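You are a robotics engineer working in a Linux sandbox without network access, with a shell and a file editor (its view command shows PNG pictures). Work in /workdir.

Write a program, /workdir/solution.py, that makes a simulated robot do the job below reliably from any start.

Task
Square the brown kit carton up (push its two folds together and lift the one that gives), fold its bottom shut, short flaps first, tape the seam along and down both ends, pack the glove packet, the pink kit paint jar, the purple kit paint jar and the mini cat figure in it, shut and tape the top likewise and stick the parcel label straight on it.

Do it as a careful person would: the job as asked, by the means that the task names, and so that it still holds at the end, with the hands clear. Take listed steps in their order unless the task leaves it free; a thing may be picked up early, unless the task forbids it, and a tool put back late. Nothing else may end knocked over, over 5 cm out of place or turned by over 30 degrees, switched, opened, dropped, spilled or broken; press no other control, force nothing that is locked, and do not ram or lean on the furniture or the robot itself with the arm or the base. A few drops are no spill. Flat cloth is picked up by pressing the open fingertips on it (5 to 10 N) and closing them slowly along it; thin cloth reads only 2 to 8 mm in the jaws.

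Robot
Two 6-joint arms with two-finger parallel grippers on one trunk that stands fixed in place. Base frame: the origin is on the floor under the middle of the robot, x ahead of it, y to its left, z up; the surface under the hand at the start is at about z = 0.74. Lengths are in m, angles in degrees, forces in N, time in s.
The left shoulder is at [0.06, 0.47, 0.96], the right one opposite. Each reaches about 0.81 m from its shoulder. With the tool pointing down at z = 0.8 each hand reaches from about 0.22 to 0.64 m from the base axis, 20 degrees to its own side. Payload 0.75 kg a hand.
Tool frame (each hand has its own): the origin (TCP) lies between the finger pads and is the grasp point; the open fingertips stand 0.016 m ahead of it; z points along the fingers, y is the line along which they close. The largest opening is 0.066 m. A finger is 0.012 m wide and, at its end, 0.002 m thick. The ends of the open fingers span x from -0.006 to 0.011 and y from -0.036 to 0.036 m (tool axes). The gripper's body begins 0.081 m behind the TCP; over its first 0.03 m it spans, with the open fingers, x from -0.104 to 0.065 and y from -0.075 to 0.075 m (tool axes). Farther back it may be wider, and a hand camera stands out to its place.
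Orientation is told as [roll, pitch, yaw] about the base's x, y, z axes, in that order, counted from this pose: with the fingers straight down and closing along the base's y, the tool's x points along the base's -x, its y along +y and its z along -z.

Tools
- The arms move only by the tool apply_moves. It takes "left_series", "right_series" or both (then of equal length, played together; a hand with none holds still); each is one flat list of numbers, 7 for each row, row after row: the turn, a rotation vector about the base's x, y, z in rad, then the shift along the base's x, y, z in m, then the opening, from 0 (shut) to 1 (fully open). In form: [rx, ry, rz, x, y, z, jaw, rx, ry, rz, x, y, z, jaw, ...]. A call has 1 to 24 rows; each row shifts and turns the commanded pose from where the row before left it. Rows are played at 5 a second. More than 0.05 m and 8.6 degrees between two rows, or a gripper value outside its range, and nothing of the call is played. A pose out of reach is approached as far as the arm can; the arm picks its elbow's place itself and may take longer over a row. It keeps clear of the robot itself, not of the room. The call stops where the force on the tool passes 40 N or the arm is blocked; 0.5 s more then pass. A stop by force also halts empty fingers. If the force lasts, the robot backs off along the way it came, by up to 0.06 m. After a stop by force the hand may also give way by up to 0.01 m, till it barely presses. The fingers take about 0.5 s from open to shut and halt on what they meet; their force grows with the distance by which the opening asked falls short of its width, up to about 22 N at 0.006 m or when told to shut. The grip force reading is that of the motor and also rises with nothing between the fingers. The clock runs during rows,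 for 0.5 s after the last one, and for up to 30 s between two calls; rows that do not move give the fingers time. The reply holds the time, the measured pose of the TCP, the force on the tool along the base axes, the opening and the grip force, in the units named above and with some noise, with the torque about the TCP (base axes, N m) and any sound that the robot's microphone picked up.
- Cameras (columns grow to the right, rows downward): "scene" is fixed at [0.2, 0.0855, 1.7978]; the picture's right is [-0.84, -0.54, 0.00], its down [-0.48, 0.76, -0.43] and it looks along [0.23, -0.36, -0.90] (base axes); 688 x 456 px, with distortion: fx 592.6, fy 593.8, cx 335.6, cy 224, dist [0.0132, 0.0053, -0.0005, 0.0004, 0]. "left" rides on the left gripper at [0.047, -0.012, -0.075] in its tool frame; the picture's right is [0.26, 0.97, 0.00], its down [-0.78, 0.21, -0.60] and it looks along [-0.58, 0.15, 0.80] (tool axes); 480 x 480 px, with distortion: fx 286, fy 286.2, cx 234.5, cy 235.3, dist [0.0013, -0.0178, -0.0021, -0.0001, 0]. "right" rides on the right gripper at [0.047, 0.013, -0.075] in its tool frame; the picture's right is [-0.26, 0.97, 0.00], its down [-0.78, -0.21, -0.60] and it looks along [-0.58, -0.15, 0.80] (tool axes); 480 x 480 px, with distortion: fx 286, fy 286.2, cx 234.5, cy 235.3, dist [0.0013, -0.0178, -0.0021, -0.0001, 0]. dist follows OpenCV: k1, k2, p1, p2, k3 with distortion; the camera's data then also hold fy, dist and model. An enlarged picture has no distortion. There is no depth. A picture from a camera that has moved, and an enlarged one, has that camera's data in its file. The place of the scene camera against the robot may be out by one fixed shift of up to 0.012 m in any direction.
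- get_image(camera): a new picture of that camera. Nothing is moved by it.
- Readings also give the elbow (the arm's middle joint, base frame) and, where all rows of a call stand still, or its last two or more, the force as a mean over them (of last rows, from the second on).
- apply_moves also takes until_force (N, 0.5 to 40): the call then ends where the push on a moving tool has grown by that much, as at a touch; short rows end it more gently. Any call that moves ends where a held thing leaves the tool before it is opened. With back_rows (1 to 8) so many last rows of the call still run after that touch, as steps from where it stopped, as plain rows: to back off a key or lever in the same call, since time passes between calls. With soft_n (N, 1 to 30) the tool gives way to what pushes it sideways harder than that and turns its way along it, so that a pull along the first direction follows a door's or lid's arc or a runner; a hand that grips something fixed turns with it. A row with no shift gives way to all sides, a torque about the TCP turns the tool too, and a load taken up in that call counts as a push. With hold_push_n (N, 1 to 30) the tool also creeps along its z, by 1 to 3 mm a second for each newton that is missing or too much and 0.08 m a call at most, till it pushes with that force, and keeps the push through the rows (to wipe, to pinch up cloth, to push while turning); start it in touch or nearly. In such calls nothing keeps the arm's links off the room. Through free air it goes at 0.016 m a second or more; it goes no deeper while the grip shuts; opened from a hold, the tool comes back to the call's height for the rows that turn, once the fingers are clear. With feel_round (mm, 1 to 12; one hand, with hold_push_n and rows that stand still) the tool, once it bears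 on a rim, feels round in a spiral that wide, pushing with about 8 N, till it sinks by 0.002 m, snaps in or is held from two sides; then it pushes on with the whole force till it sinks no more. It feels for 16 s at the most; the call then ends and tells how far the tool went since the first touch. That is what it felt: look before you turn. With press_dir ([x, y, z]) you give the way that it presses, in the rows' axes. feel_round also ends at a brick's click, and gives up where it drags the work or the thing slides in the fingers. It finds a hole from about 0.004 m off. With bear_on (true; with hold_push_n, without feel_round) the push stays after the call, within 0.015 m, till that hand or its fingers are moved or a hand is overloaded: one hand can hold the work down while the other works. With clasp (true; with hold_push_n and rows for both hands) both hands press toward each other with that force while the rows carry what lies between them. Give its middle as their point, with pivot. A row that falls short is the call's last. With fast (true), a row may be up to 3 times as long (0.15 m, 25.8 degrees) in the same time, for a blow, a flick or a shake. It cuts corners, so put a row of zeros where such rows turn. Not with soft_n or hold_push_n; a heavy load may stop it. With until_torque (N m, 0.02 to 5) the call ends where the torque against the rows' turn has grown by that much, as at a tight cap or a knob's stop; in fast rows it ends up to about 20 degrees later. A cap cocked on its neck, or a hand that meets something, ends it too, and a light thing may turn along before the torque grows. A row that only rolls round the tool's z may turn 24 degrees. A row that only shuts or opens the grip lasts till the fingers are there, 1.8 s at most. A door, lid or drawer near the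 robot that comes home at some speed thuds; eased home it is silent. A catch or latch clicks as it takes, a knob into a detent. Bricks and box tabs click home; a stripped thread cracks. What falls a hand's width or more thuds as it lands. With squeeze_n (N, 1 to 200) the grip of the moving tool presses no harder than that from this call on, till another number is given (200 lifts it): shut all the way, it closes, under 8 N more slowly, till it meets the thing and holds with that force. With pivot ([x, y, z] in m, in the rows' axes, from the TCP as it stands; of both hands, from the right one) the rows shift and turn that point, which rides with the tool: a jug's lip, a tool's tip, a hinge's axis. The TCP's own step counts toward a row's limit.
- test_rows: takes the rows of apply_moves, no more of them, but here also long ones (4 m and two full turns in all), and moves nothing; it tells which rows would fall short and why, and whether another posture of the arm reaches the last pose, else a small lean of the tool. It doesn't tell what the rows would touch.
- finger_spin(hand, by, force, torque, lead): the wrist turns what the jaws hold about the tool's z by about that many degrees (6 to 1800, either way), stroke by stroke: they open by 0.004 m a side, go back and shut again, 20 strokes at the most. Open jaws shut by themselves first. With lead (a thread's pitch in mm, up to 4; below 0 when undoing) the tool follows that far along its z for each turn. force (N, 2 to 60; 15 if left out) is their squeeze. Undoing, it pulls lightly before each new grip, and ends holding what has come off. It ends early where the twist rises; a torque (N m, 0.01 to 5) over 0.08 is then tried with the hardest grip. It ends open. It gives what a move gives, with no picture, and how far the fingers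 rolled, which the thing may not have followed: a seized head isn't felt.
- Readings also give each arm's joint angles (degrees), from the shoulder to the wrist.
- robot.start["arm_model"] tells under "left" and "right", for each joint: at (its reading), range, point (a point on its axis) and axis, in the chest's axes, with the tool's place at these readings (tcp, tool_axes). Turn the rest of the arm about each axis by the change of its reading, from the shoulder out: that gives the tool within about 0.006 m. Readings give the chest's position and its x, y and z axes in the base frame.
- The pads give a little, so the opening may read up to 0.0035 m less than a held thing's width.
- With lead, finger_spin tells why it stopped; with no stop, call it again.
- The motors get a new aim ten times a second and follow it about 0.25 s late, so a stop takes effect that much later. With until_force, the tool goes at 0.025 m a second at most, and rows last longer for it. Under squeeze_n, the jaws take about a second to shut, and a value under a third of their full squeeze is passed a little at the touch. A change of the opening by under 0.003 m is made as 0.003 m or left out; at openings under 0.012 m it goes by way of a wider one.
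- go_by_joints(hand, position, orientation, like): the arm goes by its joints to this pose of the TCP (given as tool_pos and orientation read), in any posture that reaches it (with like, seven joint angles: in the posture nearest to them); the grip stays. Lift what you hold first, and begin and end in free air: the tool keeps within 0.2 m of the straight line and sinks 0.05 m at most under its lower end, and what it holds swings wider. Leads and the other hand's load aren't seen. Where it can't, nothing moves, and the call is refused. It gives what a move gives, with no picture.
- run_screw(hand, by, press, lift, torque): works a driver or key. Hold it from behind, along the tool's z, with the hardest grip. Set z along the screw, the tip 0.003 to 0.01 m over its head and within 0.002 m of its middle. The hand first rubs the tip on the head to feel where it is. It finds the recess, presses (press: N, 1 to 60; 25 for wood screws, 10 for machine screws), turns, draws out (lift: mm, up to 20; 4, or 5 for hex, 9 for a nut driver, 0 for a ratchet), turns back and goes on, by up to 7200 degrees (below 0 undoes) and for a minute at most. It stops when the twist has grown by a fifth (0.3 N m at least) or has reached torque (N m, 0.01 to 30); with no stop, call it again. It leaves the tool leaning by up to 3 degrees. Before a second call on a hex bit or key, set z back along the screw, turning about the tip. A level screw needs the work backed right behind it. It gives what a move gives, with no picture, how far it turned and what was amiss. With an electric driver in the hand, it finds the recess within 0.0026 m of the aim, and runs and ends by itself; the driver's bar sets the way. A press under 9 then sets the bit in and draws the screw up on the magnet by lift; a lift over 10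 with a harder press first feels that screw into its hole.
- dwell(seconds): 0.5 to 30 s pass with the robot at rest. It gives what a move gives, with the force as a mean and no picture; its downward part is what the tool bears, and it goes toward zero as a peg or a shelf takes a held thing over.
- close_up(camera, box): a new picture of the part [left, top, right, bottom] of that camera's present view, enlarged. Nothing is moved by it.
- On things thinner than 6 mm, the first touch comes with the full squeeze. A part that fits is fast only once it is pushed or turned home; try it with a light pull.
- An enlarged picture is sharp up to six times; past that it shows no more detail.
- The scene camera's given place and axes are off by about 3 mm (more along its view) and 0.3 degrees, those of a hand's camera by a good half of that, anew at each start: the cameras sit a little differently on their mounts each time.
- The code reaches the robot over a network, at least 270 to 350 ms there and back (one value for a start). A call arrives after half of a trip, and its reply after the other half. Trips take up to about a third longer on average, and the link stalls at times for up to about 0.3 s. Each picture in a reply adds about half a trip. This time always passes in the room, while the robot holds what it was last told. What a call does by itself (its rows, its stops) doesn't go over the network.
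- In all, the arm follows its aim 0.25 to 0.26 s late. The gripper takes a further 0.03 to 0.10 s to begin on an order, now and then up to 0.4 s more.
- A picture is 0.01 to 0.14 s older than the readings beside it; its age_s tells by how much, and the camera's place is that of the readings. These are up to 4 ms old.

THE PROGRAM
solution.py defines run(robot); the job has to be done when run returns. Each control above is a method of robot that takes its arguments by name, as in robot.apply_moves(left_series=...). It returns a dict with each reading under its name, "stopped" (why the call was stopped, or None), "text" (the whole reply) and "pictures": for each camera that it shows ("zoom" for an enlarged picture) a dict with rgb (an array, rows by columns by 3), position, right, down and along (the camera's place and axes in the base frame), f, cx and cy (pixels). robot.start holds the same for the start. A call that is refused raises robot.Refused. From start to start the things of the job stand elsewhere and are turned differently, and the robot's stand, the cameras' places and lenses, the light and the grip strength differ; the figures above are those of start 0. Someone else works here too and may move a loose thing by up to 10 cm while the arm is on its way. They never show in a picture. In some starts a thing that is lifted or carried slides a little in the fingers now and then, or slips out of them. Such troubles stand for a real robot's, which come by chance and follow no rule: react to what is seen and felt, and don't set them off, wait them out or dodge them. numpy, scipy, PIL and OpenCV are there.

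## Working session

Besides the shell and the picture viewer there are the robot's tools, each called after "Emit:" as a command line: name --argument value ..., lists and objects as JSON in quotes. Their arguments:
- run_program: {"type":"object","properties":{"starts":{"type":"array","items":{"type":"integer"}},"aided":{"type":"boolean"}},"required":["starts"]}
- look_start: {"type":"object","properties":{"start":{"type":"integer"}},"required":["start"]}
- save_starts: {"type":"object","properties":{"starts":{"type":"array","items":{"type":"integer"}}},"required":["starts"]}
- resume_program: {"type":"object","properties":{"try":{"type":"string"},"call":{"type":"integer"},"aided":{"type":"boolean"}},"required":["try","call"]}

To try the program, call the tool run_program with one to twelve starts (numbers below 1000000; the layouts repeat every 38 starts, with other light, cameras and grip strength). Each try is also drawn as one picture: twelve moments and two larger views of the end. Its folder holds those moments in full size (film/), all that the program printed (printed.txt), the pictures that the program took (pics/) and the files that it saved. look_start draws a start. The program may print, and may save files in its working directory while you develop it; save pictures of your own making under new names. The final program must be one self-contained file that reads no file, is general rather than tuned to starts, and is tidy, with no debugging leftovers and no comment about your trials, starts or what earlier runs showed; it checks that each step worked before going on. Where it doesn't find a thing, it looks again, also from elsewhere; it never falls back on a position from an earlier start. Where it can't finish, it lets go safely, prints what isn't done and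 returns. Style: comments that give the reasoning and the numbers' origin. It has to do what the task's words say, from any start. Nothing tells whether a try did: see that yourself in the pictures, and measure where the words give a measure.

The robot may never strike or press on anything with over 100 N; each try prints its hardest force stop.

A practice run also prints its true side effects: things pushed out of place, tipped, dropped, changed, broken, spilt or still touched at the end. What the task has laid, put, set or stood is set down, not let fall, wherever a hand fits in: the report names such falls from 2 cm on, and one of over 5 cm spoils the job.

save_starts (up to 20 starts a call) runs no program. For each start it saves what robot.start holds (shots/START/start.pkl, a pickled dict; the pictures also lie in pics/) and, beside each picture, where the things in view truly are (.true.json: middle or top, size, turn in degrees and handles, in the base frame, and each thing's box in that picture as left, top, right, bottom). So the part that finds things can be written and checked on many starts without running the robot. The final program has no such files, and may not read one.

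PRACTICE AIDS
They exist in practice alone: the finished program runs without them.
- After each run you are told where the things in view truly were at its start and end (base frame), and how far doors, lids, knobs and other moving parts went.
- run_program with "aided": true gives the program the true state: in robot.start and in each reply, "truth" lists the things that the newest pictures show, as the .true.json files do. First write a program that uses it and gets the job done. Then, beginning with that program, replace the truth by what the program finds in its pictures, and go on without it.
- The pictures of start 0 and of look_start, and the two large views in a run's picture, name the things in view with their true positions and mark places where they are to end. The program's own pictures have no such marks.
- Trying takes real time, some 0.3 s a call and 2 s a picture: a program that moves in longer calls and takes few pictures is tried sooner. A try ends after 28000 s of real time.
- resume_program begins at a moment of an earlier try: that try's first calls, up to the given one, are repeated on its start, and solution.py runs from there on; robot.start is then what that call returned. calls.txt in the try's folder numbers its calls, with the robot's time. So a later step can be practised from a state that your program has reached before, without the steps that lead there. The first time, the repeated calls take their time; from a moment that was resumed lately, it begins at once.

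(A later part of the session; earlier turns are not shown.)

```bash
cd /workdir; cat src/a_geom.py | sed -n 1,278p
```

```text
import re
from copy import copy
from itertools import chain, product

import cv2
import numpy as np
from scipy import ndimage
from scipy.optimize import least_squares
from scipy.spatial import cKDTree
from scipy.spatial.transform import Rotation

# ---------------------------------------------------------------- geometry
# Poses are 4 x 4 matrices in the base frame; lengths are in m and angles in degrees.

X, Y, Z = np.eye(3)
TABLE = 0.74
HANDS, OTHER = ('left', 'right'), {'left': 'right', 'right': 'left'}
DOWN = np.diag([-1.0, 1.0, -1.0])  # the tool's axes at orientation [0, 0, 0]


class Trouble(Exception):
    """A step can't go on as planned."""


def vec(*a):
    return np.array(a, float)


def norm(v):
    return float(np.linalg.norm(v))


def unit(v):
    return np.asarray(v, float) / norm(v)


def cos(a):
    return np.cos(np.radians(a))


def sin(a):
    return np.sin(np.radians(a))


def tan(a):
    return np.tan(np.radians(a))


def wrap(a, period=360):
    return (a + period / 2) % period - period / 2


def heading(v):
    return float(np.degrees(np.arctan2(v[1], v[0])))


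def rot(axis, angle):
    x, y, z = unit(axis)
    k = np.array([[0, -z, y], [z, 0, -x], [-y, x, 0]])
    return np.eye(3) + sin(angle) * k + (1 - cos(angle)) * k @ k


def spin(v):
    """The rotation of a rotation vector given in degrees."""
    return rot(v, norm(v)) if norm(v) > 1e-12 else np.eye(3)


def pose(p=(0, 0, 0), R=np.eye(3)):
    T = np.eye(4)
    T[:3, :3], T[:3, 3] = R, p
    return T


def inv(T):
    return pose(-T[:3, :3].T @ T[:3, 3], T[:3, :3].T)


def at(T, p):
    return np.asarray(p, float) @ T[:3, :3].T + T[:3, 3]


def shifted(T, d):
    return pose(T[:3, 3] + d, T[:3, :3])


def turned(T, axis, angle, about=None):
    about = T[:3, 3] if about is None else np.asarray(about, float)
    R = rot(axis, angle)
    return pose(about + R @ (T[:3, 3] - about), R @ T[:3, :3])


def tool(p, z, y):
    """The tool at p with its fingers along z, closing as nearly along y as that allows."""
    z = unit(z)
    y = unit(y - z * (z @ y))
    return pose(p, np.column_stack([np.cross(y, z), y, z]))


def fingers(tip, z, y):
    """The same for the point between the fingertips, which is 16 mm ahead of the TCP."""
    T = tool(tip, z, y)
    return shifted(T, -T[:3, :3] @ vec(0.003, 0, 0.016))


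def turn_between(A, B):
    """The rotation vector, in rad about the base's axes, that takes pose A to pose B."""
    return Rotation.from_matrix(B[:3, :3] @ A[:3, :3].T).as_rotvec()


def between(A, B, share):
    R = spin(share * np.degrees(turn_between(A, B))) @ A[:3, :3]
    return pose(A[:3, 3] + share * (B[:3, 3] - A[:3, 3]), R)


# ---------------------------------------------------------------- the arms
# Link lengths and joint ranges are those of robot.start["arm_model"]. Its third joint is
# fixed, which leaves six; the left arm is the mirror image of the right one.

SHOULDER = {'left': vec(0.06, 0.47, 0.96), 'right': vec(0.06, -0.47, 0.96)}
MIRROR = {'left': vec(-1, 1, 1, -1, 1, -1), 'right': np.ones(6)}
UPPER_ARM, FOREARM, HAND = np.hypot(0.3, 0.06), 0.3, 0.2
CRANK = np.degrees(np.arctan2(0.06, 0.3))
LOWEST = vec(-175, -104, 2, -175, -105, -175)
HIGHEST = vec(175, 70, 178, 175, 126, 175)


def links(side, q):
    """The tool's pose, the elbow, the wrist and the six joint axes at the joint angles q."""
    q = q * MIRROR[side]
    waist = rot(Z, q[0])
    elbow = SHOULDER[side] + waist @ rot(Y, q[1] + CRANK)[:, 2] * UPPER_ARM
    fore = waist @ rot(Y, q[1] + q[2])
    wrist = elbow + fore[:, 2] * FOREARM
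    rolled = fore @ rot(Z, q[3])
    R = rolled @ rot(Y, q[4]) @ rot(Z, q[5])
    axes = np.array([Z, waist[:, 1], waist[:, 1], fore[:, 2], rolled[:, 1], R[:, 2]])
    return pose(wrist + R[:, 2] * HAND, R), elbow, wrist, axes * MIRROR[side][:, None]


def fk(side, q):
    return links(side, q)[0]


def ik(side, T, give=1e-6):
    """The joint angles for the tool pose T, or None if the arm would miss it by more than give.
    The wrist is always bent the same way, since rows can't take it through its straight pose."""
    w = T[:3, 3] - HAND * T[:3, 2] - SHOULDER[side]
    out = np.hypot(w[0], w[1])
    c = np.clip((w @ w - UPPER_ARM ** 2 - FOREARM ** 2) / (2 * UPPER_ARM * FOREARM), -1, 0.97)
    lean = heading([w[2], out]) - heading([UPPER_ARM + FOREARM * c, FOREARM * np.sqrt(1 - c * c)])
    lean = min(lean, HIGHEST[1] + CRANK - 1e-6)
    fore = vec(w[2] - UPPER_ARM * cos(lean), out - UPPER_ARM * sin(lean))
    pitch = heading(fore) % 360
    M = (rot(Z, heading(w)) @ rot(Y, pitch)).T @ T[:3, :3]
    wrist = heading(M[:, 2]), np.degrees(np.arccos(np.clip(M[2, 2], -1, 1))), heading([-M[2, 0], M[2, 1]])
    q = vec(heading(w), lean - CRANK, pitch - lean + CRANK, *wrist) * MIRROR[side]
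    return q if abs(norm(fore) - FOREARM) < give and (q >= LOWEST).all() and (q <= HIGHEST).all() else None


# ---------------------------------------------------------------- room to move
# The hand is taken as points on a few solids, measured in the scene camera's pictures and
# checked against the gripper's given size. Everything else is taken as boxes.


def solid(near, far, step=0.009):
    """Points on the skin between two rectangles (z, x from, x to, y from, y to) across the tool."""
    points = []
    count = int(abs(near[0] - far[0]) / step) + 2
    for k, (z, x0, x1, y0, y1) in enumerate(np.linspace(near, far, count)):
        xs, ys = (np.linspace(a, b, int(abs(b - a) / step) + 2) for a, b in ((x0, x1), (y0, y1)))
        points += [(x, y, z) for x in xs for y in ys if k in (0, count - 1) or x in (x0, x1) or y in (y0, y1)]
    return np.array(points)


FINGER = np.vstack([solid((0.016, -0.0015, 0.008, 0, 0.002), (-0.04, -0.023, 0.022, 0, 0.022)),
                    solid((-0.048, -0.023, 0.022, 0, 0.023), (-0.081, -0.022, 0.014, 0, 0.028), 0.014)])
PALM = np.vstack([solid((-0.081, -0.028, 0.01, -0.075, 0.075), (-0.106, -0.028, 0.01, -0.075, 0.075), 0.012),
                  solid((-0.083, -0.035, 0.02, -0.03, 0.03), (-0.2, -0.025, 0.025, -0.03, 0.03), 0.018),
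                  solid((-0.097, -0.104, -0.075, -0.022, 0.022), (-0.135, -0.095, -0.03, -0.022, 0.022), 0.014)])
LENS = solid((-0.072, 0.043, 0.06, 0.005, 0.024), (-0.092, 0.04, 0.065, 0.005, 0.024), 0.01)
LINK_RADIUS = 0.045


def hand_points(side, width):
    """The gripper in the tool's frame, with the fingers that far apart."""
    finger = FINGER + Y * width / 2
    return np.vstack([finger, finger * vec(1, -1, 1), PALM, LENS * vec(1, 1 if side == 'right' else -1, 1)])


def link_points(side, q):
    """Points along the middle of the upper arm and the forearm."""
    _, elbow, wrist, _ = links(side, q)
    return np.vstack([np.linspace(SHOULDER[side], elbow, 7), np.linspace(elbow, wrist, 10)])


def gap(points, boxes):
    """The least distance from the points to boxes given as (pose, size); below 0 inside one."""
    least = 0.1
    middle = points.mean(0)
    spread = np.sqrt(((points - middle) ** 2).sum(1).max())
    for T, size in boxes:
        half = np.asarray(size) / 2
        if (np.abs((middle - T[:3, 3]) @ T[:3, :3]) - half).max() - spread < least:
            d = np.abs((points - T[:3, 3]) @ T[:3, :3]) - half
            d = d[d.max(1) < max(least, 0)]
            if len(d):
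                least = min(least, (np.linalg.norm(np.maximum(d, 0), axis=1) + np.minimum(d.max(1), 0)).min())
    return least


def slack(side, q):
    """How far an arm is from stretching, from its joints' ends and from a straight wrist, where
    it would have to whirl. One degree counts as 2 mm."""
    stretch = norm(links(side, q)[2] - SHOULDER[side])
    return min(0.595 - stretch, 0.002 * min(np.minimum(q - LOWEST, HIGHEST - q).min(), q[4] - 8))


# The table, at its largest, and the arms' platform.
FURNITURE = [(pose((0.65, 0, TABLE - 0.1)), (1.0, 3.0, 0.2)), (pose((-0.04, 0, 0.635)), (0.446, 1.3, 0.4))]


class Room:
    """What one arm has to keep clear of: the furniture, some boxes and the other arm."""

    def __init__(self, arm, other, boxes, width, beside=None):
        self.arm, self.boxes = arm, FURNITURE + list(boxes)
        self.points = np.vstack([hand_points(arm.side, width), arm.load])
        track = [other.aim] if beside is None else [other.joints_for(T) for T in beside]
        points = np.vstack([hand_points(other.side, other.width), other.load])
        self.hand = cKDTree(np.vstack([at(other.true_pose(q), points) for q in track]))
        self.limb = cKDTree(np.vstack([link_points(other.side, q + other.zero) for q in track]))

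    def clearance(self, q):
        points = at(self.arm.true_pose(q), self.points)
        limb = link_points(self.arm.side, q + self.arm.zero)
        near = lambda tree, some: tree.query(some, distance_upper_bound=0.15)[0].min()
        # Both arms may be out of place, so they keep 8 mm more from each other than from things.
        arms = min(near(self.hand, points[::4]), near(self.limb, limb) - 2 * LINK_RADIUS,
                   min(near(self.limb, points[::4]), near(self.hand, limb)) - LINK_RADIUS) - 0.008
        return min(arms, gap(points, self.boxes), gap(limb[4:], self.boxes) - LINK_RADIUS)

    def route(self, start, goal):
        """Joint angles to pass on the way, found by growing a random tree from either end."""
        ends = [(q, self.clearance(q)) for q in (start, goal)]

        def free(a, b):
            count = int(np.abs(b - a).max() / 2.5) + 2
            for k in sorted(range(1, count + 1), key=lambda k: -(k & -k)):
                q = a + (b - a) * k / count
                # 25 mm in the open, less where the way begins or ends close to something.
                need = min([0.025] + [had - 0.003 + 0.001 * np.abs(q - end).max() for end, had in ends])
                if self.clearance(q) < need:
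                    return False
            return True

        if free(start, goal):
            return [goal]
        random = np.random.default_rng(0)
        trees = [[start]], [[goal]]
        for n in range(400):
            scatter = min(6 + n / 4, 35)
            via = start + (goal - start) * random.uniform(-0.1, 1.1)
            via = via + scatter * (random.normal(size=6) * vec(0.6, 0.6, 0.6, 1, 1, 1) - vec(0, 0.6, 0, 0, 0, 0))
            via = np.clip(via, np.maximum(LOWEST, vec(-175, -80, 20, -175, 12, -175)), HIGHEST - 5)
            if self.clearance(via) < 0.025:
                continue
            joined = []
            for tree in trees:
                nearest = sorted(tree[1:], key=lambda way: np.abs(way[-1] - via).sum())[:2]
                joined.append(next((way for way in tree[:1] + nearest if free(way[-1], via)), None))
            if all(way is not None for way in joined):
                return joined[0][1:] + [via] + joined[1][::-1]
            for tree, way in zip(trees, joined):
                if way is not None:
                    tree.append(way + [via])
        raise Trouble(f'the {self.arm.side} hand finds no free way')
```

```bash
cd /workdir; cat src/b_motion.py src/d_carton.py
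```

```text
# ---------------------------------------------------------------- moving
# A soft joint rests short of its command by its friction and sags under the arm's weight.
# Both are added to the command beforehand. The figures, in degrees, are fits of commanded
# against read joint angles; the sag's are per metre of lever of the elbow, wrist and TCP.

FRICTION = vec(0.2, 1.03, 0.48, 0.32, 0.26, 0.27)
SAG = np.array([[0, 0, 0], [1.66, 0.88, 1.53], [0, 1.55, -0.48], [0, 0, 3.25], [0, 0, 0.9], [0, 0, 0]])
OPENING = 0.066
HOME = {'left': tool((0.28, 0.27, 1.03), -Z, rot(Z, -30) @ Y), 'right': tool((0.28, -0.42, 1.03), -Z, Y)}


class Arm:
    def __init__(self, side, reading):
        self.side = side
        self.zero = np.zeros(6)  # true minus read joint angles
        self.base = np.eye(4)  # takes the shoulder from its nominal place to its true one
        self.bias = np.zeros(6)  # tracking error that friction and sag don't explain
        self.way = np.zeros(6)  # the way each joint last moved, -1 to 1
        self.jaw = 1.0
        self.load = np.zeros((0, 3))  # points on what the hand holds, in the tool's frame
        self.read(reading)
        self.restart()

    def read(self, reading):
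        get = lambda name: np.array(reading[self.side + '_' + name], float)
        R = Rotation.from_euler('xyz', get('orientation'), degrees=True).as_matrix() @ DOWN
        self.read_pose = pose(get('tool_pos'), R)
        self.q = np.delete(get('joint angles'), 2)
        self.force = get('wrist_force')
        self.width = float(get('grip_width'))

    def restart(self):
        """After a stop the robot's own aim lies where the tool is."""
        self.sent, self.aim = self.read_pose, self.q

    def true_pose(self, q):
        return self.base @ fk(self.side, q + self.zero)

    @property
    def tcp(self):
        return self.true_pose(self.q)

    @property
    def goal(self):
        return self.true_pose(self.aim)

    @property
    def lag(self):
        """How far the tool is held off its goal."""
        return self.tcp[:3, 3] - self.goal[:3, 3]

    @property
    def stiffness(self):
        """In N/m, for a push from below; the shoulder gives most, at about 150 N m/rad."""
        return 150 / norm((self.goal[:3, 3] - SHOULDER[self.side])[:2]) ** 2

    def joints_for(self, T, give=1e-6):
        q = ik(self.side, inv(self.base) @ T, give)
        return None if q is None else q - self.zero

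    def sag(self, q):
        T, elbow, wrist, axes = links(self.side, q)
        pivots = np.array([SHOULDER[self.side]] * 2 + [elbow] + [wrist] * 3)
        levers = [-np.cross(axes, p - pivots)[:, 2] for p in (elbow, wrist, T[:3, 3])]
        return (SAG * np.transpose(levers)).sum(1)

    def command(self, q):
        """The pose to ask for so that the joints go on from their last aim to q."""
        self.way = np.clip(self.way + (q - self.aim) / 0.15, -1, 1)
        self.aim = q
        return fk(self.side, q + FRICTION * self.way - self.sag(q) - self.bias)


class Body:
    def __init__(self, robot):
        self.robot = robot
        self.heard = []
        self.arms = {side: Arm(side, robot.start) for side in HANDS}
        self.left, self.right = self.arms['left'], self.arms['right']

    def call(self, name, **arguments):
        reply = getattr(self.robot, name)(**arguments)
        self.heard += re.findall('rip|snap|thud', ' '.join(re.findall('heard:.*', reply['text'])))
        if 'left_tool_pos' in reply:
            for arm in self.arms.values():
                arm.read(reply)
        return reply

    def play(self, tracks, jaws=None, rest=0, **options):
        """Plays lists of joint angles, one row each, and tells whether they ran to their end."""
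        for side, jaw in (jaws or {}).items():
            self.arms[side].jaw = float(np.clip(jaw / OPENING, 0, 1))
        arms = [self.arms[side] for side in HANDS if side in tracks or side in (jaws or {})]
        count = max([len(track) for track in tracks.values()] + [1])
        rows = []
        for i in range(count):
            poses = [arm.command(tracks[arm.side][i]) if arm.side in tracks else arm.sent for arm in arms]
            steps = [np.r_[turn_between(arm.sent, T), T[:3, 3] - arm.sent[:3, 3]] for arm, T in zip(arms, poses)]
            parts = int(max(max(norm(s[:3]) / 0.148, norm(s[3:]) / 0.049) for s in steps)) + 1
            rows += [[s / parts for s in steps]] * parts
            for arm, T in zip(arms, poses):
                arm.sent = T
        rows += [[np.zeros(6)] * len(arms)] * rest
        for first in range(0, len(rows), 24):
            series = {arm.side + '_series': [float(a) for row in rows[first:first + 24] for a in (*row[k], arm.jaw)]
                      for k, arm in enumerate(arms)}
            reply = self.call('apply_moves', **series, **options)
            if reply['stopped'] or 'out of reach' in reply['text']:
                for arm in arms:
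                    arm.restart()
                    if not reply['stopped']:  # the rows ended early, but the aim still bears the arm
                        arm.sent = arm.command(arm.q)
                return False
        return True

    def move(self, paths, speed=0.15, turn=35, **options):
        """Moves the tools in step along straight lines through the poses of their paths."""
        paths = {side: [path] if isinstance(path, np.ndarray) else path for side, path in paths.items()}
        last = {side: self.arms[side].goal for side in paths}
        tracks = {side: [self.arms[side].aim] for side in paths}
        for poses in zip(*paths.values()):
            ends = dict(zip(paths, poses))
            seconds = max(max(norm(T[:3, 3] - last[side][:3, 3]) / speed,
                              np.degrees(norm(turn_between(last[side], T))) / turn) for side, T in ends.items())
            count = max(1, int(np.ceil(5 * seconds - 0.01)))
            for side, T in ends.items():
                for i in range(count):
                    q = self.arms[side].joints_for(between(last[side], T, (i + 1) / count), 0.01)
                    if q is None or np.abs(q - tracks[side][-1]).max() > 60:
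                        raise Trouble(f'the {side} hand cannot reach {np.round(T[:3, 3], 2)}')
                    tracks[side].append(q)
            last = ends
        return self.play({side: track[1:] for side, track in tracks.items()}, **options)

    def swing(self, side, stations, **options):
        """Moves by straight lines in joint space."""
        track = [self.arms[side].aim]
        self.arms[side].bias = np.zeros(6)  # it holds for one posture only
        for q in stations:
            way = [fk(side, p) for p in np.linspace(track[-1], q, 9)]
            length = max(norm(B[:3, 3] - A[:3, 3]) / 0.042 for A, B in zip(way, way[1:]))
            turn = max(norm(turn_between(A, B)) / 0.135 for A, B in zip(way, way[1:]))
            count = int(max(8 * length, 8 * turn, np.abs(q - track[-1]).max() / 10)) + 1
            track += list(np.linspace(track[-1], q, count + 1)[1:])
        return self.play({side: track[1:]}, **options)

    def room(self, side, boxes, width=None, beside=None):
        arm = self.arms[side]
        return Room(arm, self.arms[OTHER[side]], boxes, arm.width if width is None else width, beside)

    def travel(self, side, T, boxes, width=None):
        """Takes a hand through free air to T, round these boxes, and sets its opening on the way."""
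        arm = self.arms[side]
        goal = arm.joints_for(T, 0.005)
        if goal is None:
            raise Trouble(f'the {side} hand cannot reach {np.round(T[:3, 3], 2)}')
        stations = self.room(side, boxes, max(arm.width, width or 0)).route(arm.aim, goal)
        return self.swing(side, stations, jaws=None if width is None else {side: width})

    def rate(self, side, paths, boxes, width=0.0, beside=None, enough=0.03):
        """The room and reach left by the best of these paths, each a list of poses, and its index.
        The arm must also be able to aim 35 mm below the last pose, as it does to press."""
        arm, room = self.arms[side], self.room(side, boxes, width, beside)
        ranked = []
        for index, path in enumerate(paths):
            track = [arm.joints_for(T) for T in path + [shifted(path[-1], -0.035 * Z)]]
            if all(q is not None for q in track) and np.abs(np.diff(track, axis=0)).max() < 90:
                del track[-1]
                reach = min(slack(side, q + arm.zero) for q in track)
                # Among paths with equal room, those that are easily reached come first.
                bonus = 0.1 * min(reach, 0.06) - 2e-5 * np.abs(track[0] - arm.aim).sum()
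                ranked.append((min(reach, enough), bonus, index, track))
        best, choice = -1, (-1, None)
        for score, bonus, index, track in sorted(ranked, key=lambda r: -r[0] - r[1]):
            for q in track[::-1]:
                if score + bonus > best:
                    score = min(score, room.clearance(q))
            if score + bonus > best:
                best, choice = score + bonus, (score, index)
        return choice

    def best(self, side, make, options, boxes, width=0.0, beside=None, steps=()):
        """The option for which make gives the path with the most room. Where that is under 15 mm,
        the option's numbers are then varied by these steps for as long as it helps."""
        room, way = -1, None
        for _ in range(8):
            options = list(options)
            more, index = self.rate(side, [make(*option) for option in options], boxes, width, beside)
            if more < room + 0.0003:
                break
            room, way = more, options[index]
            options = [np.add(way, change) for change in product(*[{-step, 0, step} for step in steps]) if steps and room < 0.015]
        if room < 0:
            raise Trouble(f'the {side} hand has no room')
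        return way

    def prefer(self, side, make, groups, *setting):
        """The best option from the first of these groups that leaves 8 mm, or else the most room."""
        groups = [list(group) for group in groups]
        group = max(groups, key=lambda group: self.rate(side, [make(*option) for option in group], *setting, enough=0.008)[0])
        return self.best(side, make, group, *setting)

    def jump(self, side, q):
        """Goes by the robot's own planner, if that agrees; it also makes the aim known exactly."""
        arm = self.arms[side]
        before = arm.aim
        T = arm.command(q)
        angles = Rotation.from_matrix(T[:3, :3] @ DOWN).as_euler('xyz', degrees=True)
        try:
            self.call('go_by_joints', hand=side, position=T[:3, 3].tolist(), orientation=angles.tolist(),
                      like=np.insert(q, 2, 0).tolist())
        except self.robot.Refused:
            arm.aim = before
            return False
        arm.sent = T
        return True

    def settle(self, *sides, within=0.002, tries=3):
        """Takes out what is left of the tracking error. The tools have to be free of contact."""
        for _ in range(tries):
            arms = [self.arms[side] for side in sides]
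            arms = [arm for arm in arms if norm(arm.lag) > within or norm(turn_between(arm.tcp, arm.goal)) > 0.02]
            if not arms:
                return
            for arm in arms:
                error = arm.q - arm.aim
                off = np.abs(error) > 0.12
                arm.bias = np.clip(arm.bias + off * error * np.where(error * arm.way < 0, 1, 0.7), -4, 4)
                arm.way = np.where(off, -np.sign(error), arm.way)
            self.play({arm.side: [arm.aim] for arm in arms})

    def trace(self, paths, most=None, speed=0.05):
        """Follows paths under a light load: each step adds what the tool fell short by in the
        one before, up to about 10 N, so that the force stays small where something is in the way."""
        extra = {side: np.zeros(3) for side in paths}
        for poses in zip(*paths.values()):
            if not self.move({side: shifted(T, extra[side]) for side, T in zip(paths, poses)}, speed=speed):
                return False
            for side, T in zip(paths, poses):
                extra[side] = extra[side] + 0.8 * (T[:3, 3] - self.arms[side].tcp[:3, 3])
                extra[side] *= min(1, (most or np.clip(10 / self.arms[side].stiffness, 0.012, 0.025)) / max(norm(extra[side]), 1e-9))
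        return True

    def grip(self, side, width, **options):
        return self.play({}, jaws={side: width}, **options)

    def shift(self, side, by, **options):
        return self.move({side: shifted(self.arms[side].goal, by)}, **options)

    def back_off(self, *sides, by=0.04):
        """Goes up and back, which needs less reach than straight up."""
        goals = {side: self.arms[side].goal for side in sides}
        self.move({side: shifted(T, by * unit(Z - T[:3, 2])) for side, T in goals.items()}, speed=0.1)

    def lower(self, sides, force=3.5, most=0.045):
        """Goes down in small steps until each hand bears with about that force. Gives the least
        height that was reached; after a stop the robot may have backed off from there."""
        arms = [self.arms[side] for side in sides]
        wanted = {arm: arm.lag[2] + max(force / arm.stiffness, 0.002) for arm in arms}
        floor, least = {arm: arm.goal[2, 3] - most for arm in arms}, arms[0].tcp[2, 3]
        while arms:
            steps = {arm: np.clip(wanted[arm] - arm.lag[2] + 0.0005, 0.002, 0.012) for arm in arms}
            free = self.move({arm.side: shifted(arm.goal, -steps[arm] * Z) for arm in arms}, speed=0.04)
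            least = min(least, arms[0].tcp[2, 3])
            arms = [arm for arm in arms if free and arm.lag[2] < wanted[arm] and arm.goal[2, 3] > floor[arm]]
        return least


# ---------------------------------------------------------------- the carton
# Sizes between the creases, which lie on the inner faces of the board.

LENGTH, WIDTH, HEIGHT, FLAP, BOARD = 0.22, 0.15, 0.102, 0.076, 0.0035
SIDES = {'near': (X, LENGTH, WIDTH), 'far': (-X, LENGTH, WIDTH), 'left': (-Y, WIDTH, LENGTH), 'right': (Y, WIDTH, LENGTH)}

# The rim's height when the carton stands on its unfolded top flaps, and on its shut bottom.
UPSIDE_DOWN, UPRIGHT = TABLE + 0.177, TABLE + HEIGHT + BOARD

# The flat carton's frame lies on the table in the middle of the fold that gives way last, with x
# toward the other fold and y toward the top flaps. Its outline was fitted to close-ups.
FLAT_LENGTH, FLAT_HALF, FLAT_TOP = LENGTH + WIDTH, 0.1265, 0.0122
FLAT = [('brown', 0.5, rectangle(0.02, FLAT_LENGTH - 0.02, -0.105, 0.105, 0.01, 0.02)),
        ('brown', 0.5, border(0.002, FLAT_LENGTH - 0.002, -0.125, 0.125, 0.01, -0.012, 0.006)),
        ('brown', -0.6, border(0.002, FLAT_LENGTH - 0.002, -0.125, 0.125, 0.01, 0.012, 0.006))]


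def flat_edges():
    """The edges of the four uppermost flaps; those on the short wall slope up to the slot."""
    edges = []
    for sign in (-1, 1):
        for x0, x1, half, z0, z1 in ((0.0033, WIDTH - 0.0033, 0.123, 0.007, FLAT_TOP),
                                     (WIDTH + 0.0033, FLAT_LENGTH - 0.0033, FLAT_HALF, FLAT_TOP, FLAT_TOP)):
            corners = [vec(x, sign * y, z) for x, y, z in ((x1, 0.057, z1), (x1, half, z1), (x0, half, z0), (x0, 0.057, z0))]
            corners = corners[::sign]
            edges += zip(corners, corners[1:])
    return edge_points(edges)


class Tube:
    """The carton as it lies in the flat one's frame, with its short walls raised by an angle."""

    names = 'under', 'upper', 'lifted', 'following'

    def __init__(self, frame, angle=2.0):
        self.frame, self.angle = frame, angle

    def on_wall(self, angle, radius, along):
        """A point on the outside of the short wall that is lifted."""
        return at(self.frame, vec(LENGTH, along, BOARD) + rot(Y, -angle) @ vec(radius, 0, -BOARD))

    def as_box(self):
        """The same carton with its bottom flaps, which point toward -y, taken as the upper ones."""
        middle = vec(LENGTH / 2, FLAP - FLAT_HALF, BOARD) + rot(Y, -self.angle)[:, 0] * WIDTH / 2
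        return Box(self.frame @ pose(middle, np.column_stack([-X, -Z, -Y])), 90 - self.angle)

    def parts(self, without=()):
        """The walls, each with its flaps, as boxes."""
        raised, foot = rot(Y, -self.angle), BOARD * Z
        walls = ((foot, np.eye(3), LENGTH, -1), (foot + WIDTH * raised[:, 0], np.eye(3), LENGTH, 1),
                 (foot + LENGTH * X, raised, WIDTH, -1), (foot, raised, WIDTH, 1))
        return [(self.frame @ pose(start + R @ vec(span / 2, 0, out * BOARD / 2), R), (span, 2 * FLAT_HALF, BOARD))
                for name, (start, R, span, out) in zip(self.names, walls) if name not in without]


class Box:
    """The carton as it stands. Its frame lies in the middle between the creases of the long
    upper flaps; x runs along the seam, from the far end to the near one, and z is up."""

    def __init__(self, frame, skew=0.0):
        self.frame, self.skew = frame, skew  # skew: by how much the short walls are turned off square
        self.flaps = dict.fromkeys(SIDES, 0.0)  # 0 is upright, 90 is shut

    def hinge(self, name, angle):
        """A flap's frame: x along its crease, y out of its outer face, z to its free edge."""
        out, span, _ = SIDES[name]
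        slanted = rot(Z, -self.skew) @ out
        # The short flaps are creased one board lower, so that the long ones lie on them.
        middle, out = (out * span / 2 - Z * BOARD, slanted) if span == LENGTH else (slanted * span / 2, out)
        along = np.cross(out, Z)
        return self.frame @ pose(middle, rot(along, angle) @ np.column_stack([along, out, Z]))

    def on_flap(self, name, angle, radius, along=0.0, off=0.0):
        return at(self.hinge(name, angle), (along, BOARD + off, radius))

    def parts(self, without=()):
        """The walls and flaps as boxes, for the check of room."""
        boxes = []
        for name, (_, _, breadth) in SIDES.items():
            crease = self.hinge(name, 0)
            height = (crease[2, 3] if self.frame[2, 2] > 0.9 else UPSIDE_DOWN) - TABLE
            boxes.append((crease @ pose((0, BOARD / 2, -height / 2)), (breadth, BOARD, height)))
            if name not in without:
                middle = pose((0, BOARD / 2, FLAP / 2))
                boxes.append((self.hinge(name, self.flaps[name]) @ middle, (breadth - 2 * BOARD, BOARD, FLAP)))
        return boxes
```

```bash
cd /workdir; cat src/g_fold.py src/f_sight.py
```

```text
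# ---------------------------------------------------------------- folding
# A crease springs back by up to 58 degrees. A short flap therefore stays shut only if it has
# been pressed far into the carton; the long ones can't be, and are held until they are taped.

LONG = {'left': 'left', 'right': 'right'}  # which hand takes which flap
SHORT = {'left': 'near', 'right': 'far'}
PINCH = 0.044  # how far from its crease a flap is held
# Spots on the shut top, round its rim, where the walls bear.
RIM = [vec(sx * x, sy * y, BOARD) for x, y in ((0.097, 0.03), (0.095, 0.06), (0.05, 0.062), (0, 0.062)) for sx in (1, -1) for sy in (1, -1)]


class Folder(Watcher):
    def insist(self, step, done, fault, tries=3, **swings):
        """Does a step until the carton is seen to be as wanted. If the step breaks off, the hands
        let go, and it begins anew from what is then seen."""
        for _ in range(tries):
            if done():
                return
            try:
                step()
            except Trouble as trouble:
                self.report(f'Trying again, as {trouble}.')
                self.withdraw()
            self.find_box(**swings)
        if not done():
            raise Trouble(fault)

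    def report(self, text):
        print(text)

    def withdraw(self):
        """Frees the empty hands from the carton, and puts the gun back."""
        for side, arm in self.arms.items():
            if not len(arm.load) and norm(arm.goal - self.homes[side]) > 0.001:
                self.let_go(side)

    def pinch(self, side, name, later=(), leans=(0, 12, -12, 24, -24, 34, -34, 44, -44), beside=None):
        """Takes a flap from above, in a way that allows the carton these later poses."""
        hinge = self.box.hinge(name, self.box.flaps[name])

        def path(lean, tilt, sign):
            T = hinge @ pose((0, BOARD / 2, PINCH), rot(X, -tilt)) @ fingers(0 * X, tan(lean) * X - Z, sign * Y)
            return [shifted(T, 0.05 * hinge[:3, 2]), T] + [K @ inv(self.box.frame) @ T for K in self.way_through(later)]

        # The carton moves with the hand, so only the first two poses have to keep clear of it.
        reached = lambda way: self.rate(side, [path(*way)], self.things(), beside=[self.homes[OTHER[side]]])[0] > 0.004
        groups = [filter(reached, product(leans, [tilt], (1, -1))) for tilt in (0, 12)]
        way = self.prefer(side, lambda *way: path(*way)[:2], groups, self.around([name]), 0.04, beside)
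        above, T = path(*way)[:2]
        self.travel(side, above, self.around(), 0.04)
        self.settle(side)
        self.move({side: T}, speed=0.08)
        self.grip(side, 0, rest=2, squeeze_n=200)
        self.box.frame = shifted(self.box.frame, -PINCH * sin(way[1]) * unit(hinge[:3, 1] * (1, 1, 0)))  # tilted pads tilt the flap
        self.check_pinch(side)

    def check_pinch(self, side):
        if not 0.0015 < self.arms[side].width < 0.007:
            raise Trouble(f'the {side} hand does not hold the flap')

    def let_go(self, *sides):
        self.play({}, jaws=dict.fromkeys(sides, 0.04), rest=1)
        self.back_off(*sides, by=0.055)

    def way_through(self, stations):
        return [between(A, B, k / 3) for A, B in zip([self.box.frame, *stations], stations) for k in range(1, 4)]

    def drag(self, sides, stations):
        """Slides the carton through these poses by the flaps that are pinched."""
        frames = self.way_through(stations)
        holds = {side: inv(self.box.frame) @ self.arms[side].goal for side in sides}
        self.move({side: [K @ hold for K in frames] for side, hold in holds.items()}, speed=0.07, turn=25)
        self.box.frame = frames[-1]
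        for side in sides:
            self.check_pinch(side)

    def slide(self, spots, goal, rise=0.0):
        """Slides the carton to the goal under fingertips that press on these spots of its top, which
        may stand higher by rise. Only their ends grip well, so they lean by 18 degrees at the most."""
        frames = [between(self.box.frame, goal, k / 4) for k in range(5)]
        middle, rise, paths = np.mean(list(spots.values()), 0), rise + 0.03, {}
        for side, spot in spots.items():
            outward = unit((spot - at(inv(frames[2]), SHOULDER[side])) * (1, 1, 0))
            holds = [fingers(spot, outward * sin(lean) - Z * cos(lean), rot(Z, turn) @ X)
                     for lean in (0, 10, 18) for turn in range(0, 360, 30)]
            # The hand is widest toward its -x, which is kept away from the other hand.
            holds = [(hold,) for hold in holds if hold[:3, 0] @ (middle - spot) >= 0]
            beside = [shifted(T, rise * Z) for T in paths['left'][2:3]] if paths else [self.homes[OTHER[side]]]
            hold, = self.best(side, lambda hold: [shifted(K @ hold, rise * Z) for K in frames[::2]], holds, self.things(), 0, beside)
            paths[side] = [K @ hold for K in frames]
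        for side, path in paths.items():
            self.travel(side, shifted(path[0], rise * Z), self.around(), 0)
        self.settle(*spots)
        self.move({side: shifted(path[0], 0.006 * Z) for side, path in paths.items()}, speed=0.08)
        self.lower(spots, 4.5, 0.03)
        paths = {side: [shifted(T, Z * (self.arms[side].goal - path[0])[2, 3]) for T in path[1:]] for side, path in paths.items()}
        self.move(paths, speed=0.05, turn=20)
        # The arms trail their aim, and the pads give by 3 mm.
        beyond = {side: 0.003 * unit((path[-1] - path[-2])[:3, 3] + 1e-9) - self.arms[side].lag * vec(1, 1, 0) for side, path in paths.items()}
        self.move({side: shifted(path[-1], beyond[side]) for side, path in paths.items()}, speed=0.05)
        self.move({side: shifted(path[-1], (0.015 + rise) * Z) for side, path in paths.items()}, speed=0.08)
        self.box.frame = goal

    def slide_box(self, goal):
        """Slides the standing carton to the goal, but turns it by 55 degrees at the most."""
        legs = max(np.ceil(np.degrees(norm(turn_between(self.box.frame, goal))) / 55), 1)
        goal = pose(goal[:3, 3], between(self.box.frame, goal, 1 / legs)[:3, :3])
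        # Flaps that stand half open are pressed shut near their edges.
        rim, rise = (RIM, 0) if min(self.box.flaps[name] for name in LONG) > 75 else (RIM[:4], 0.04)
        spot = min(rim, key=lambda spot: max(norm(at(K, spot) - SHOULDER['left']) for K in (self.box.frame, goal)))
        self.slide({'left': spot, 'right': spot * (-1, -1, 1)}, goal, rise)

    def off_place(self, goal):
        """How far the carton's corners are from where they should be."""
        corners = CORNERS * (LENGTH, WIDTH, 0)
        return np.linalg.norm(at(self.box.frame, corners) - at(goal, corners), axis=1).max()

    def place_box(self, *stations, within=0.025):
        """With an upright short flap in either hand the carton follows exactly, also when it is
        full. Once they are folded, one hand takes it by a long flap, and after that it is slid."""
        def step():
            if max(self.box.flaps[name] for name in LONG) > 30:
                return self.slide_box(stations[-1])
            hands = SHORT if max(self.box.flaps[name] for name in SHORT.values()) < 30 else {'right': 'right'}
            if 'left' not in hands and self.box.flaps['right'] < -30:  # the right hand can't get outside that
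                hands = {'left': 'left'}
            way = stations if self.off_place(stations[-1]) > 0.08 else stations[-1:]
            for side, name in hands.items():
                self.pinch(side, name, way)
            self.drag(hands, way)
            self.let_go(*hands)

        self.insist(step, lambda: self.off_place(stations[-1]) < within, 'the carton cannot be brought to its place', 7)

    def plan_stroke(self, side, name, angles, radius, leans, along=0 * X, inside=False, leeway=0.0, beside=None, upright=False):
        """The poses in which shut fingers turn a flap through these angles, after one that is clear of it.

        A fingertip doesn't slide on the board, so it follows the arc of one point of the flap.
        leans gives how far the finger leans outward at the first and at the last angle."""
        axes, out = self.box.frame[:3, :3], SIDES[name][0]

        def poses(more, aside, turn, over, some=angles[::3] + angles[-1:]):
            path = []
            for angle in some:
                share = np.clip((angle - angles[0]) / (angles[-1] - angles[0]) * 1.4 - 0.4, 0, 1)
                lean = leans[0] + more + share * (leans[1] - leans[0] - more)
                # A flap that hangs outward meets the finger's flank, 25 degrees off its axis, with its edge.
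                off = -BOARD if inside else (FLAP - radius) * tan(max(25 - lean - angle, 0))
                tip = self.box.on_flap(name, angle, radius, np.cross(out, Z) @ along + leeway * np.tanh(over), off)
                down = Z + out * tan(lean) + np.cross(out, Z) * tan(aside)
                path.append(fingers(tip, -axes @ down, axes @ rot(Z, turn) @ X))
            return [shifted(path[0], self.box.hinge(name, max(angles[0], 0))[:3, 1] * (-0.025 if inside else 0.03))] + path

        options = product((0, 10), (0, 8, -8) if upright else (0, 15, -15, 30, -30, 40, -40), range(0, 360, 45), [0])
        boxes = self.around(LONG if name in LONG else [name])
        return poses(*self.best(side, poses, options, boxes, 0, beside, (0, 0 if upright else 4, 10, 0.3)), angles)

    def bend(self, strokes, holder=None):
        for side, stroke in strokes.items():
            self.travel(side, stroke[0], self.around(), 0)
        self.settle(*strokes)
        paths = {side: stroke[1:] + stroke[-1:] for side, stroke in strokes.items()}
        self.trace({**paths, holder: [self.arms[holder].tcp] * len(stroke)} if holder else paths)

    def unbend(self, strokes, flaps, seconds=8):
        """Holds the flaps till their creases have set, and lets them spring back against the fingers."""
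        self.call('dwell', seconds=seconds)
        for side, name in flaps.items():
            _, out, up = at(inv(self.box.hinge(name, 0)) @ self.arms[side].tcp, (0.003, 0, 0.016))
            angle = wrap(heading([up, -out]) + np.degrees(BOARD / np.hypot(out, up)) - 30) + 30
            self.box.flaps[name] = np.sign(angle) * (abs(angle) - 17) / 1.445  # measured on these creases
        self.move({side: stroke[:-1][-5:][::-2] for side, stroke in strokes.items()}, speed=0.08)
        self.back_off(*strokes, by=0.02)

    def fold(self, side, name, *how, **more):
        strokes = {side: self.plan_stroke(side, name, *how, **more)}
        self.bend(strokes)
        self.unbend(strokes, {side: name})

    def fold_short(self, side, name, last, along=0 * X):
        # The finger leans outward to clear the upright flap's edge, and ends upright inside.
        first = min(self.box.flaps[name] - 5, 60)
        angles = [angle for angle in (0, 15, 30, 42, 54, 64, 72, 80, 88, 100, 115, 130, 142, last) if angle > first - 8]
        self.fold(side, name, angles, 0.046, (15, -8), along, leeway=0.03 - 0.6 * norm(along))

    def fold_long(self):
        """The carton is too light to stay put. So the left hand holds its flap while the right one
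        folds its own, and that fingertip, upright, then keeps the carton down for the left hand."""
        strokes = {}
        for side, radius, lean, along in (('left', 0.055, 32, 0.03), ('right', 0.052, 10, 0.003)):
            first = self.box.flaps[side] - 2
            angles = list(np.linspace(first, 90, max(int((90 - first) / 14), 2) + 2))
            strokes[side] = self.plan_stroke(side, side, angles, radius, (25 - min(first, 0) / 3, lean), along * X,
                                             beside=strokes.get('left', [self.homes['right']])[-3:], upright=side == 'right')
        holder = 'left' if max(self.box.flaps[name] for name in LONG) < 30 else None
        if holder:
            self.pinch('left', 'left', beside=strokes['right'])
        self.bend({'right': strokes['right']}, holder)
        self.lower(['right'], 5, 0.012)
        self.box.flaps['right'] = 90
        if holder:
            self.let_go('left')
        self.bend({'left': strokes['left']})
        # The fingers go back no farther than the flaps follow, lest they hook the edges.
        for side, seconds in (('left', 8), ('right', 0.5)):
            self.unbend({side: strokes[side][-4:]}, {side: side}, seconds)

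    def splay(self):
        """The hand is wider than the carton, so the long flaps have to hang outward. Both hands
        pull against each other."""
        strokes = {}
        for side in HANDS:
            strokes[side] = self.plan_stroke(side, side, [0, -20, -40, -60, -80, -98], 0.06, (15, 20), inside=True, beside=strokes.get('left'))
        self.bend(strokes)
        self.unbend(strokes, LONG)


# ---------------------------------------------------------------- seeing the carton
# The carton's model is fitted to the scene camera's picture: coarsely by the brown area that
# it covers, and finely by the steps in colour along those of its edges that are in sight.

CORNERS = np.array(list(product((-0.5, 0.5), repeat=3)))
# Points along the twelve edges of a box, in shares of its size.
RIMS = np.array([[np.roll((share, *ends), axis) for share in np.linspace(-0.5, 0.5, 13)]
                 for axis in range(3) for ends in product((-0.5, 0.5), repeat=2)])


def varied(box, p):
    """The carton slid by p[:3], and with p[3:] added to its angles."""
    if isinstance(box, Tube):  # the upper wall, which shows best, stays where it is
        angle = float(np.clip(box.angle + p[3], 2, 135))
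        return Tube(slid(box.frame, p) @ pose(X * WIDTH * (cos(box.angle) - cos(angle))), angle)
    other = Box(slid(box.frame, p), box.skew + p[3])
    other.flaps = {name: float(min(box.flaps[name] + more, 110 if name in ('near', 'far') else 90)) for name, more in zip(SIDES, p[4:])}
    return other


class Sight:
    """A picture made ready for that. plain marks where nothing but the carton can be brown."""

    def __init__(self, view, plain):
        self.view = view
        brown = tint(view, 'brown')
        # Glare on the tape, the print and what is packed leave holes in the brown; deep shade tells nothing.
        whole = ndimage.binary_fill_holes(ndimage.binary_closing(brown * plain > 0.4, iterations=4))
        cover = (brown - 0.5) * view.free
        cover *= np.where(cover > 0, 0.25 + 0.75 * plain, (1 - 0.8 * whole) * np.clip((view.light + 1.4) / 0.7, 0, 1))
        self.cover = cv2.resize(cover, None, fx=0.25, fy=0.25, interpolation=cv2.INTER_AREA)
        self.whole = self.cover[self.cover > 0.2].sum() + 100
        slopes = np.gradient(cv2.GaussianBlur(view.colours * vec(1, 1.5, 1.5), (0, 0), 0.7), axis=(0, 1))
        step = np.square(slopes).sum((0, -1)) * np.exp(np.minimum(view.light, 0))  # the dark is grainier
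        self.steps = np.float32((step / (step + 0.04 ** 2) - 0.25) * cv2.erode(view.free, np.ones((7, 7))))

    def area(self, parts):
        mask = np.zeros(self.cover.shape, np.uint8)
        for T, size in parts:
            hull = cv2.convexHull(np.round(4 * self.view.pixels(at(T, CORNERS * size)) - 6).astype(np.int32))
            cv2.fillConvexPoly(mask, hull, 1, shift=4)
        return (self.cover * mask).sum() / self.whole

    def lines(self, parts):
        """The pieces of the boards' edges that no board hides, as pairs of pixels."""
        points = np.vstack([at(T, RIMS[np.repeat(size, 4) > 0.01] * size) for T, size in parts])
        seen = np.ones(points.shape[:2], bool)
        for T, size in parts:
            start, way = (points - T[:3, 3]) @ T[:3, :3], (self.view.T[:3, 3] - points) @ T[:3, :3] + 1e-9
            half = (np.asarray(size) / 2 - 0.0003) * np.sign(way)
            seen &= np.maximum(((-half - start) / way).max(-1), 0) > ((half - start) / way).min(-1)
        change = np.diff(np.pad(seen, ((0, 0), (1, 1))).astype(int))
        pixels = self.view.pixels(points)
        return np.stack([pixels[change[:, :-1] > 0], pixels[change[:, 1:] < 0]], 1)

    def edges(self, parts):
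        # The lines are drawn, so that edges that fall together count only once.
        mask = cv2.polylines(np.zeros(self.steps.shape, np.uint8), list(np.round(16 * self.lines(parts)).astype(np.int32)), False, 255, 2, cv2.LINE_AA, 4)
        return cv2.multiply(self.steps, mask, dtype=cv2.CV_32F).sum() / 255 / self.view.scale / 3

    def score(self, box):
        parts = box.parts()
        return 2 * self.area(parts) + self.edges(parts)

    def believes(self, box):
        """True fits show at least 0.6 for the edges, or 1 when the carton stands."""
        return self.area(box.parts()) > 0.2 and self.edges(box.parts()) > (0.45 if isinstance(box, Tube) else 0.7)

    def fit(self, guesses, swings):
        """The best carton near any of these guesses; swings gives the angles to try for some flaps.
        A short flap that is folded hardly shows against the inside, and is left as it is."""
        free = [1] * 4 + [name in swings or abs(angle) < 15 or name in LONG and angle < 85 for name, angle in getattr(guesses[0], 'flaps', {}).items()]
        steps, spread = vec(0.003, 0.003, 1.5, 2, 4, 4, 4, 4)[:len(free)][np.flatnonzero(free)], np.eye(len(free))[np.flatnonzero(free)]
        best = lambda boxes: max(boxes, key=self.score)
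        slide = lambda box, p: varied(box, np.r_[p, np.zeros(len(free) - 3)])
        guesses = guesses + [slide(box, climb(lambda p: self.area(slide(box, p).parts()), (0.024, 0.024, 8), 4)) for box in guesses]
        guesses = [best(slide(box, (x, y, 0)) for x, y in product(np.arange(-0.018, 0.019, 0.006), repeat=2)) for box in guesses]
        box = best([slide(box, climb(lambda p: self.score(slide(box, p)), (0.004, 0.004, 3), 2)) for box in guesses])
        for scale in (1, 0.4):
            if isinstance(box, Tube):
                box = best(varied(box, (0, 0, 0, more)) for more in range(-30, 31, 2))
            for name, angles in swings.items():
                box = best(varied(box, [0] * 4 + [(other == name) * (angle - box.flaps[name]) for other in SIDES]) for angle in angles)
            box = varied(box, climb(lambda p: self.score(varied(box, p @ spread)), steps * scale, 3) @ spread)
        return box


class Watcher(Eyes):
    def sight(self, view):
        plain = copy(view)
        x, y, _ = view.on_level(np.dstack(np.meshgrid(*map(np.arange, view.free.shape[::-1]))), TABLE).transpose(2, 0, 1)
        plain.free = np.float32((x > self.front + 0.008) & (y < self.left_edge))
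        for T, size in self.things():
            plain.hide(at(T, CORNERS * size), 3)
        return Sight(view, plain.free)

    def find_box(self, **swings):
        """Finds the carton near its supposed place; it looks wider if that fails, and again if it
        has moved far. swings gives the angles at which the flaps that were just folded may stand."""
        self.go_home(*HANDS)
        wider, tube = 0, isinstance(self.box, Tube)
        for _ in range(4):
            middle = at(self.box.frame, (0.15, 0, 0.03) if tube else 0 * X)
            view = self.look_down(middle, (0.27 if tube else 0.22) + 0.1 * wider)
            sight, guesses = self.sight(view), [self.box]
            if tube:
                yaws = heading(self.box.frame[:3, 0]) + np.arange(-75, 76, 5)
                flat = search([view], FLAT, TABLE, yaws, np.linalg.norm(grid(TABLE) - self.box.frame[:3, 3], axis=-1) < 0.35)
                guesses = [Tube(self.box.frame, 88), Tube(self.box.frame), Tube(flat)]
            if wider:
                guesses += [varied(guesses[0], (0, 0, turn, 0, 0, 0, 0, 0)) for turn in (-50, -25, 25, 50)]
            box = sight.fit(guesses, swings)
            if not sight.believes(box):
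                wider += 1
                continue
            old, self.box, self.overview = self.box, box, view
            if not wider and norm((box.frame - old.frame)[:3, 3]) < 0.06:
                return
            wider = 0
        raise Trouble('the carton is not to be seen as it should stand')
```

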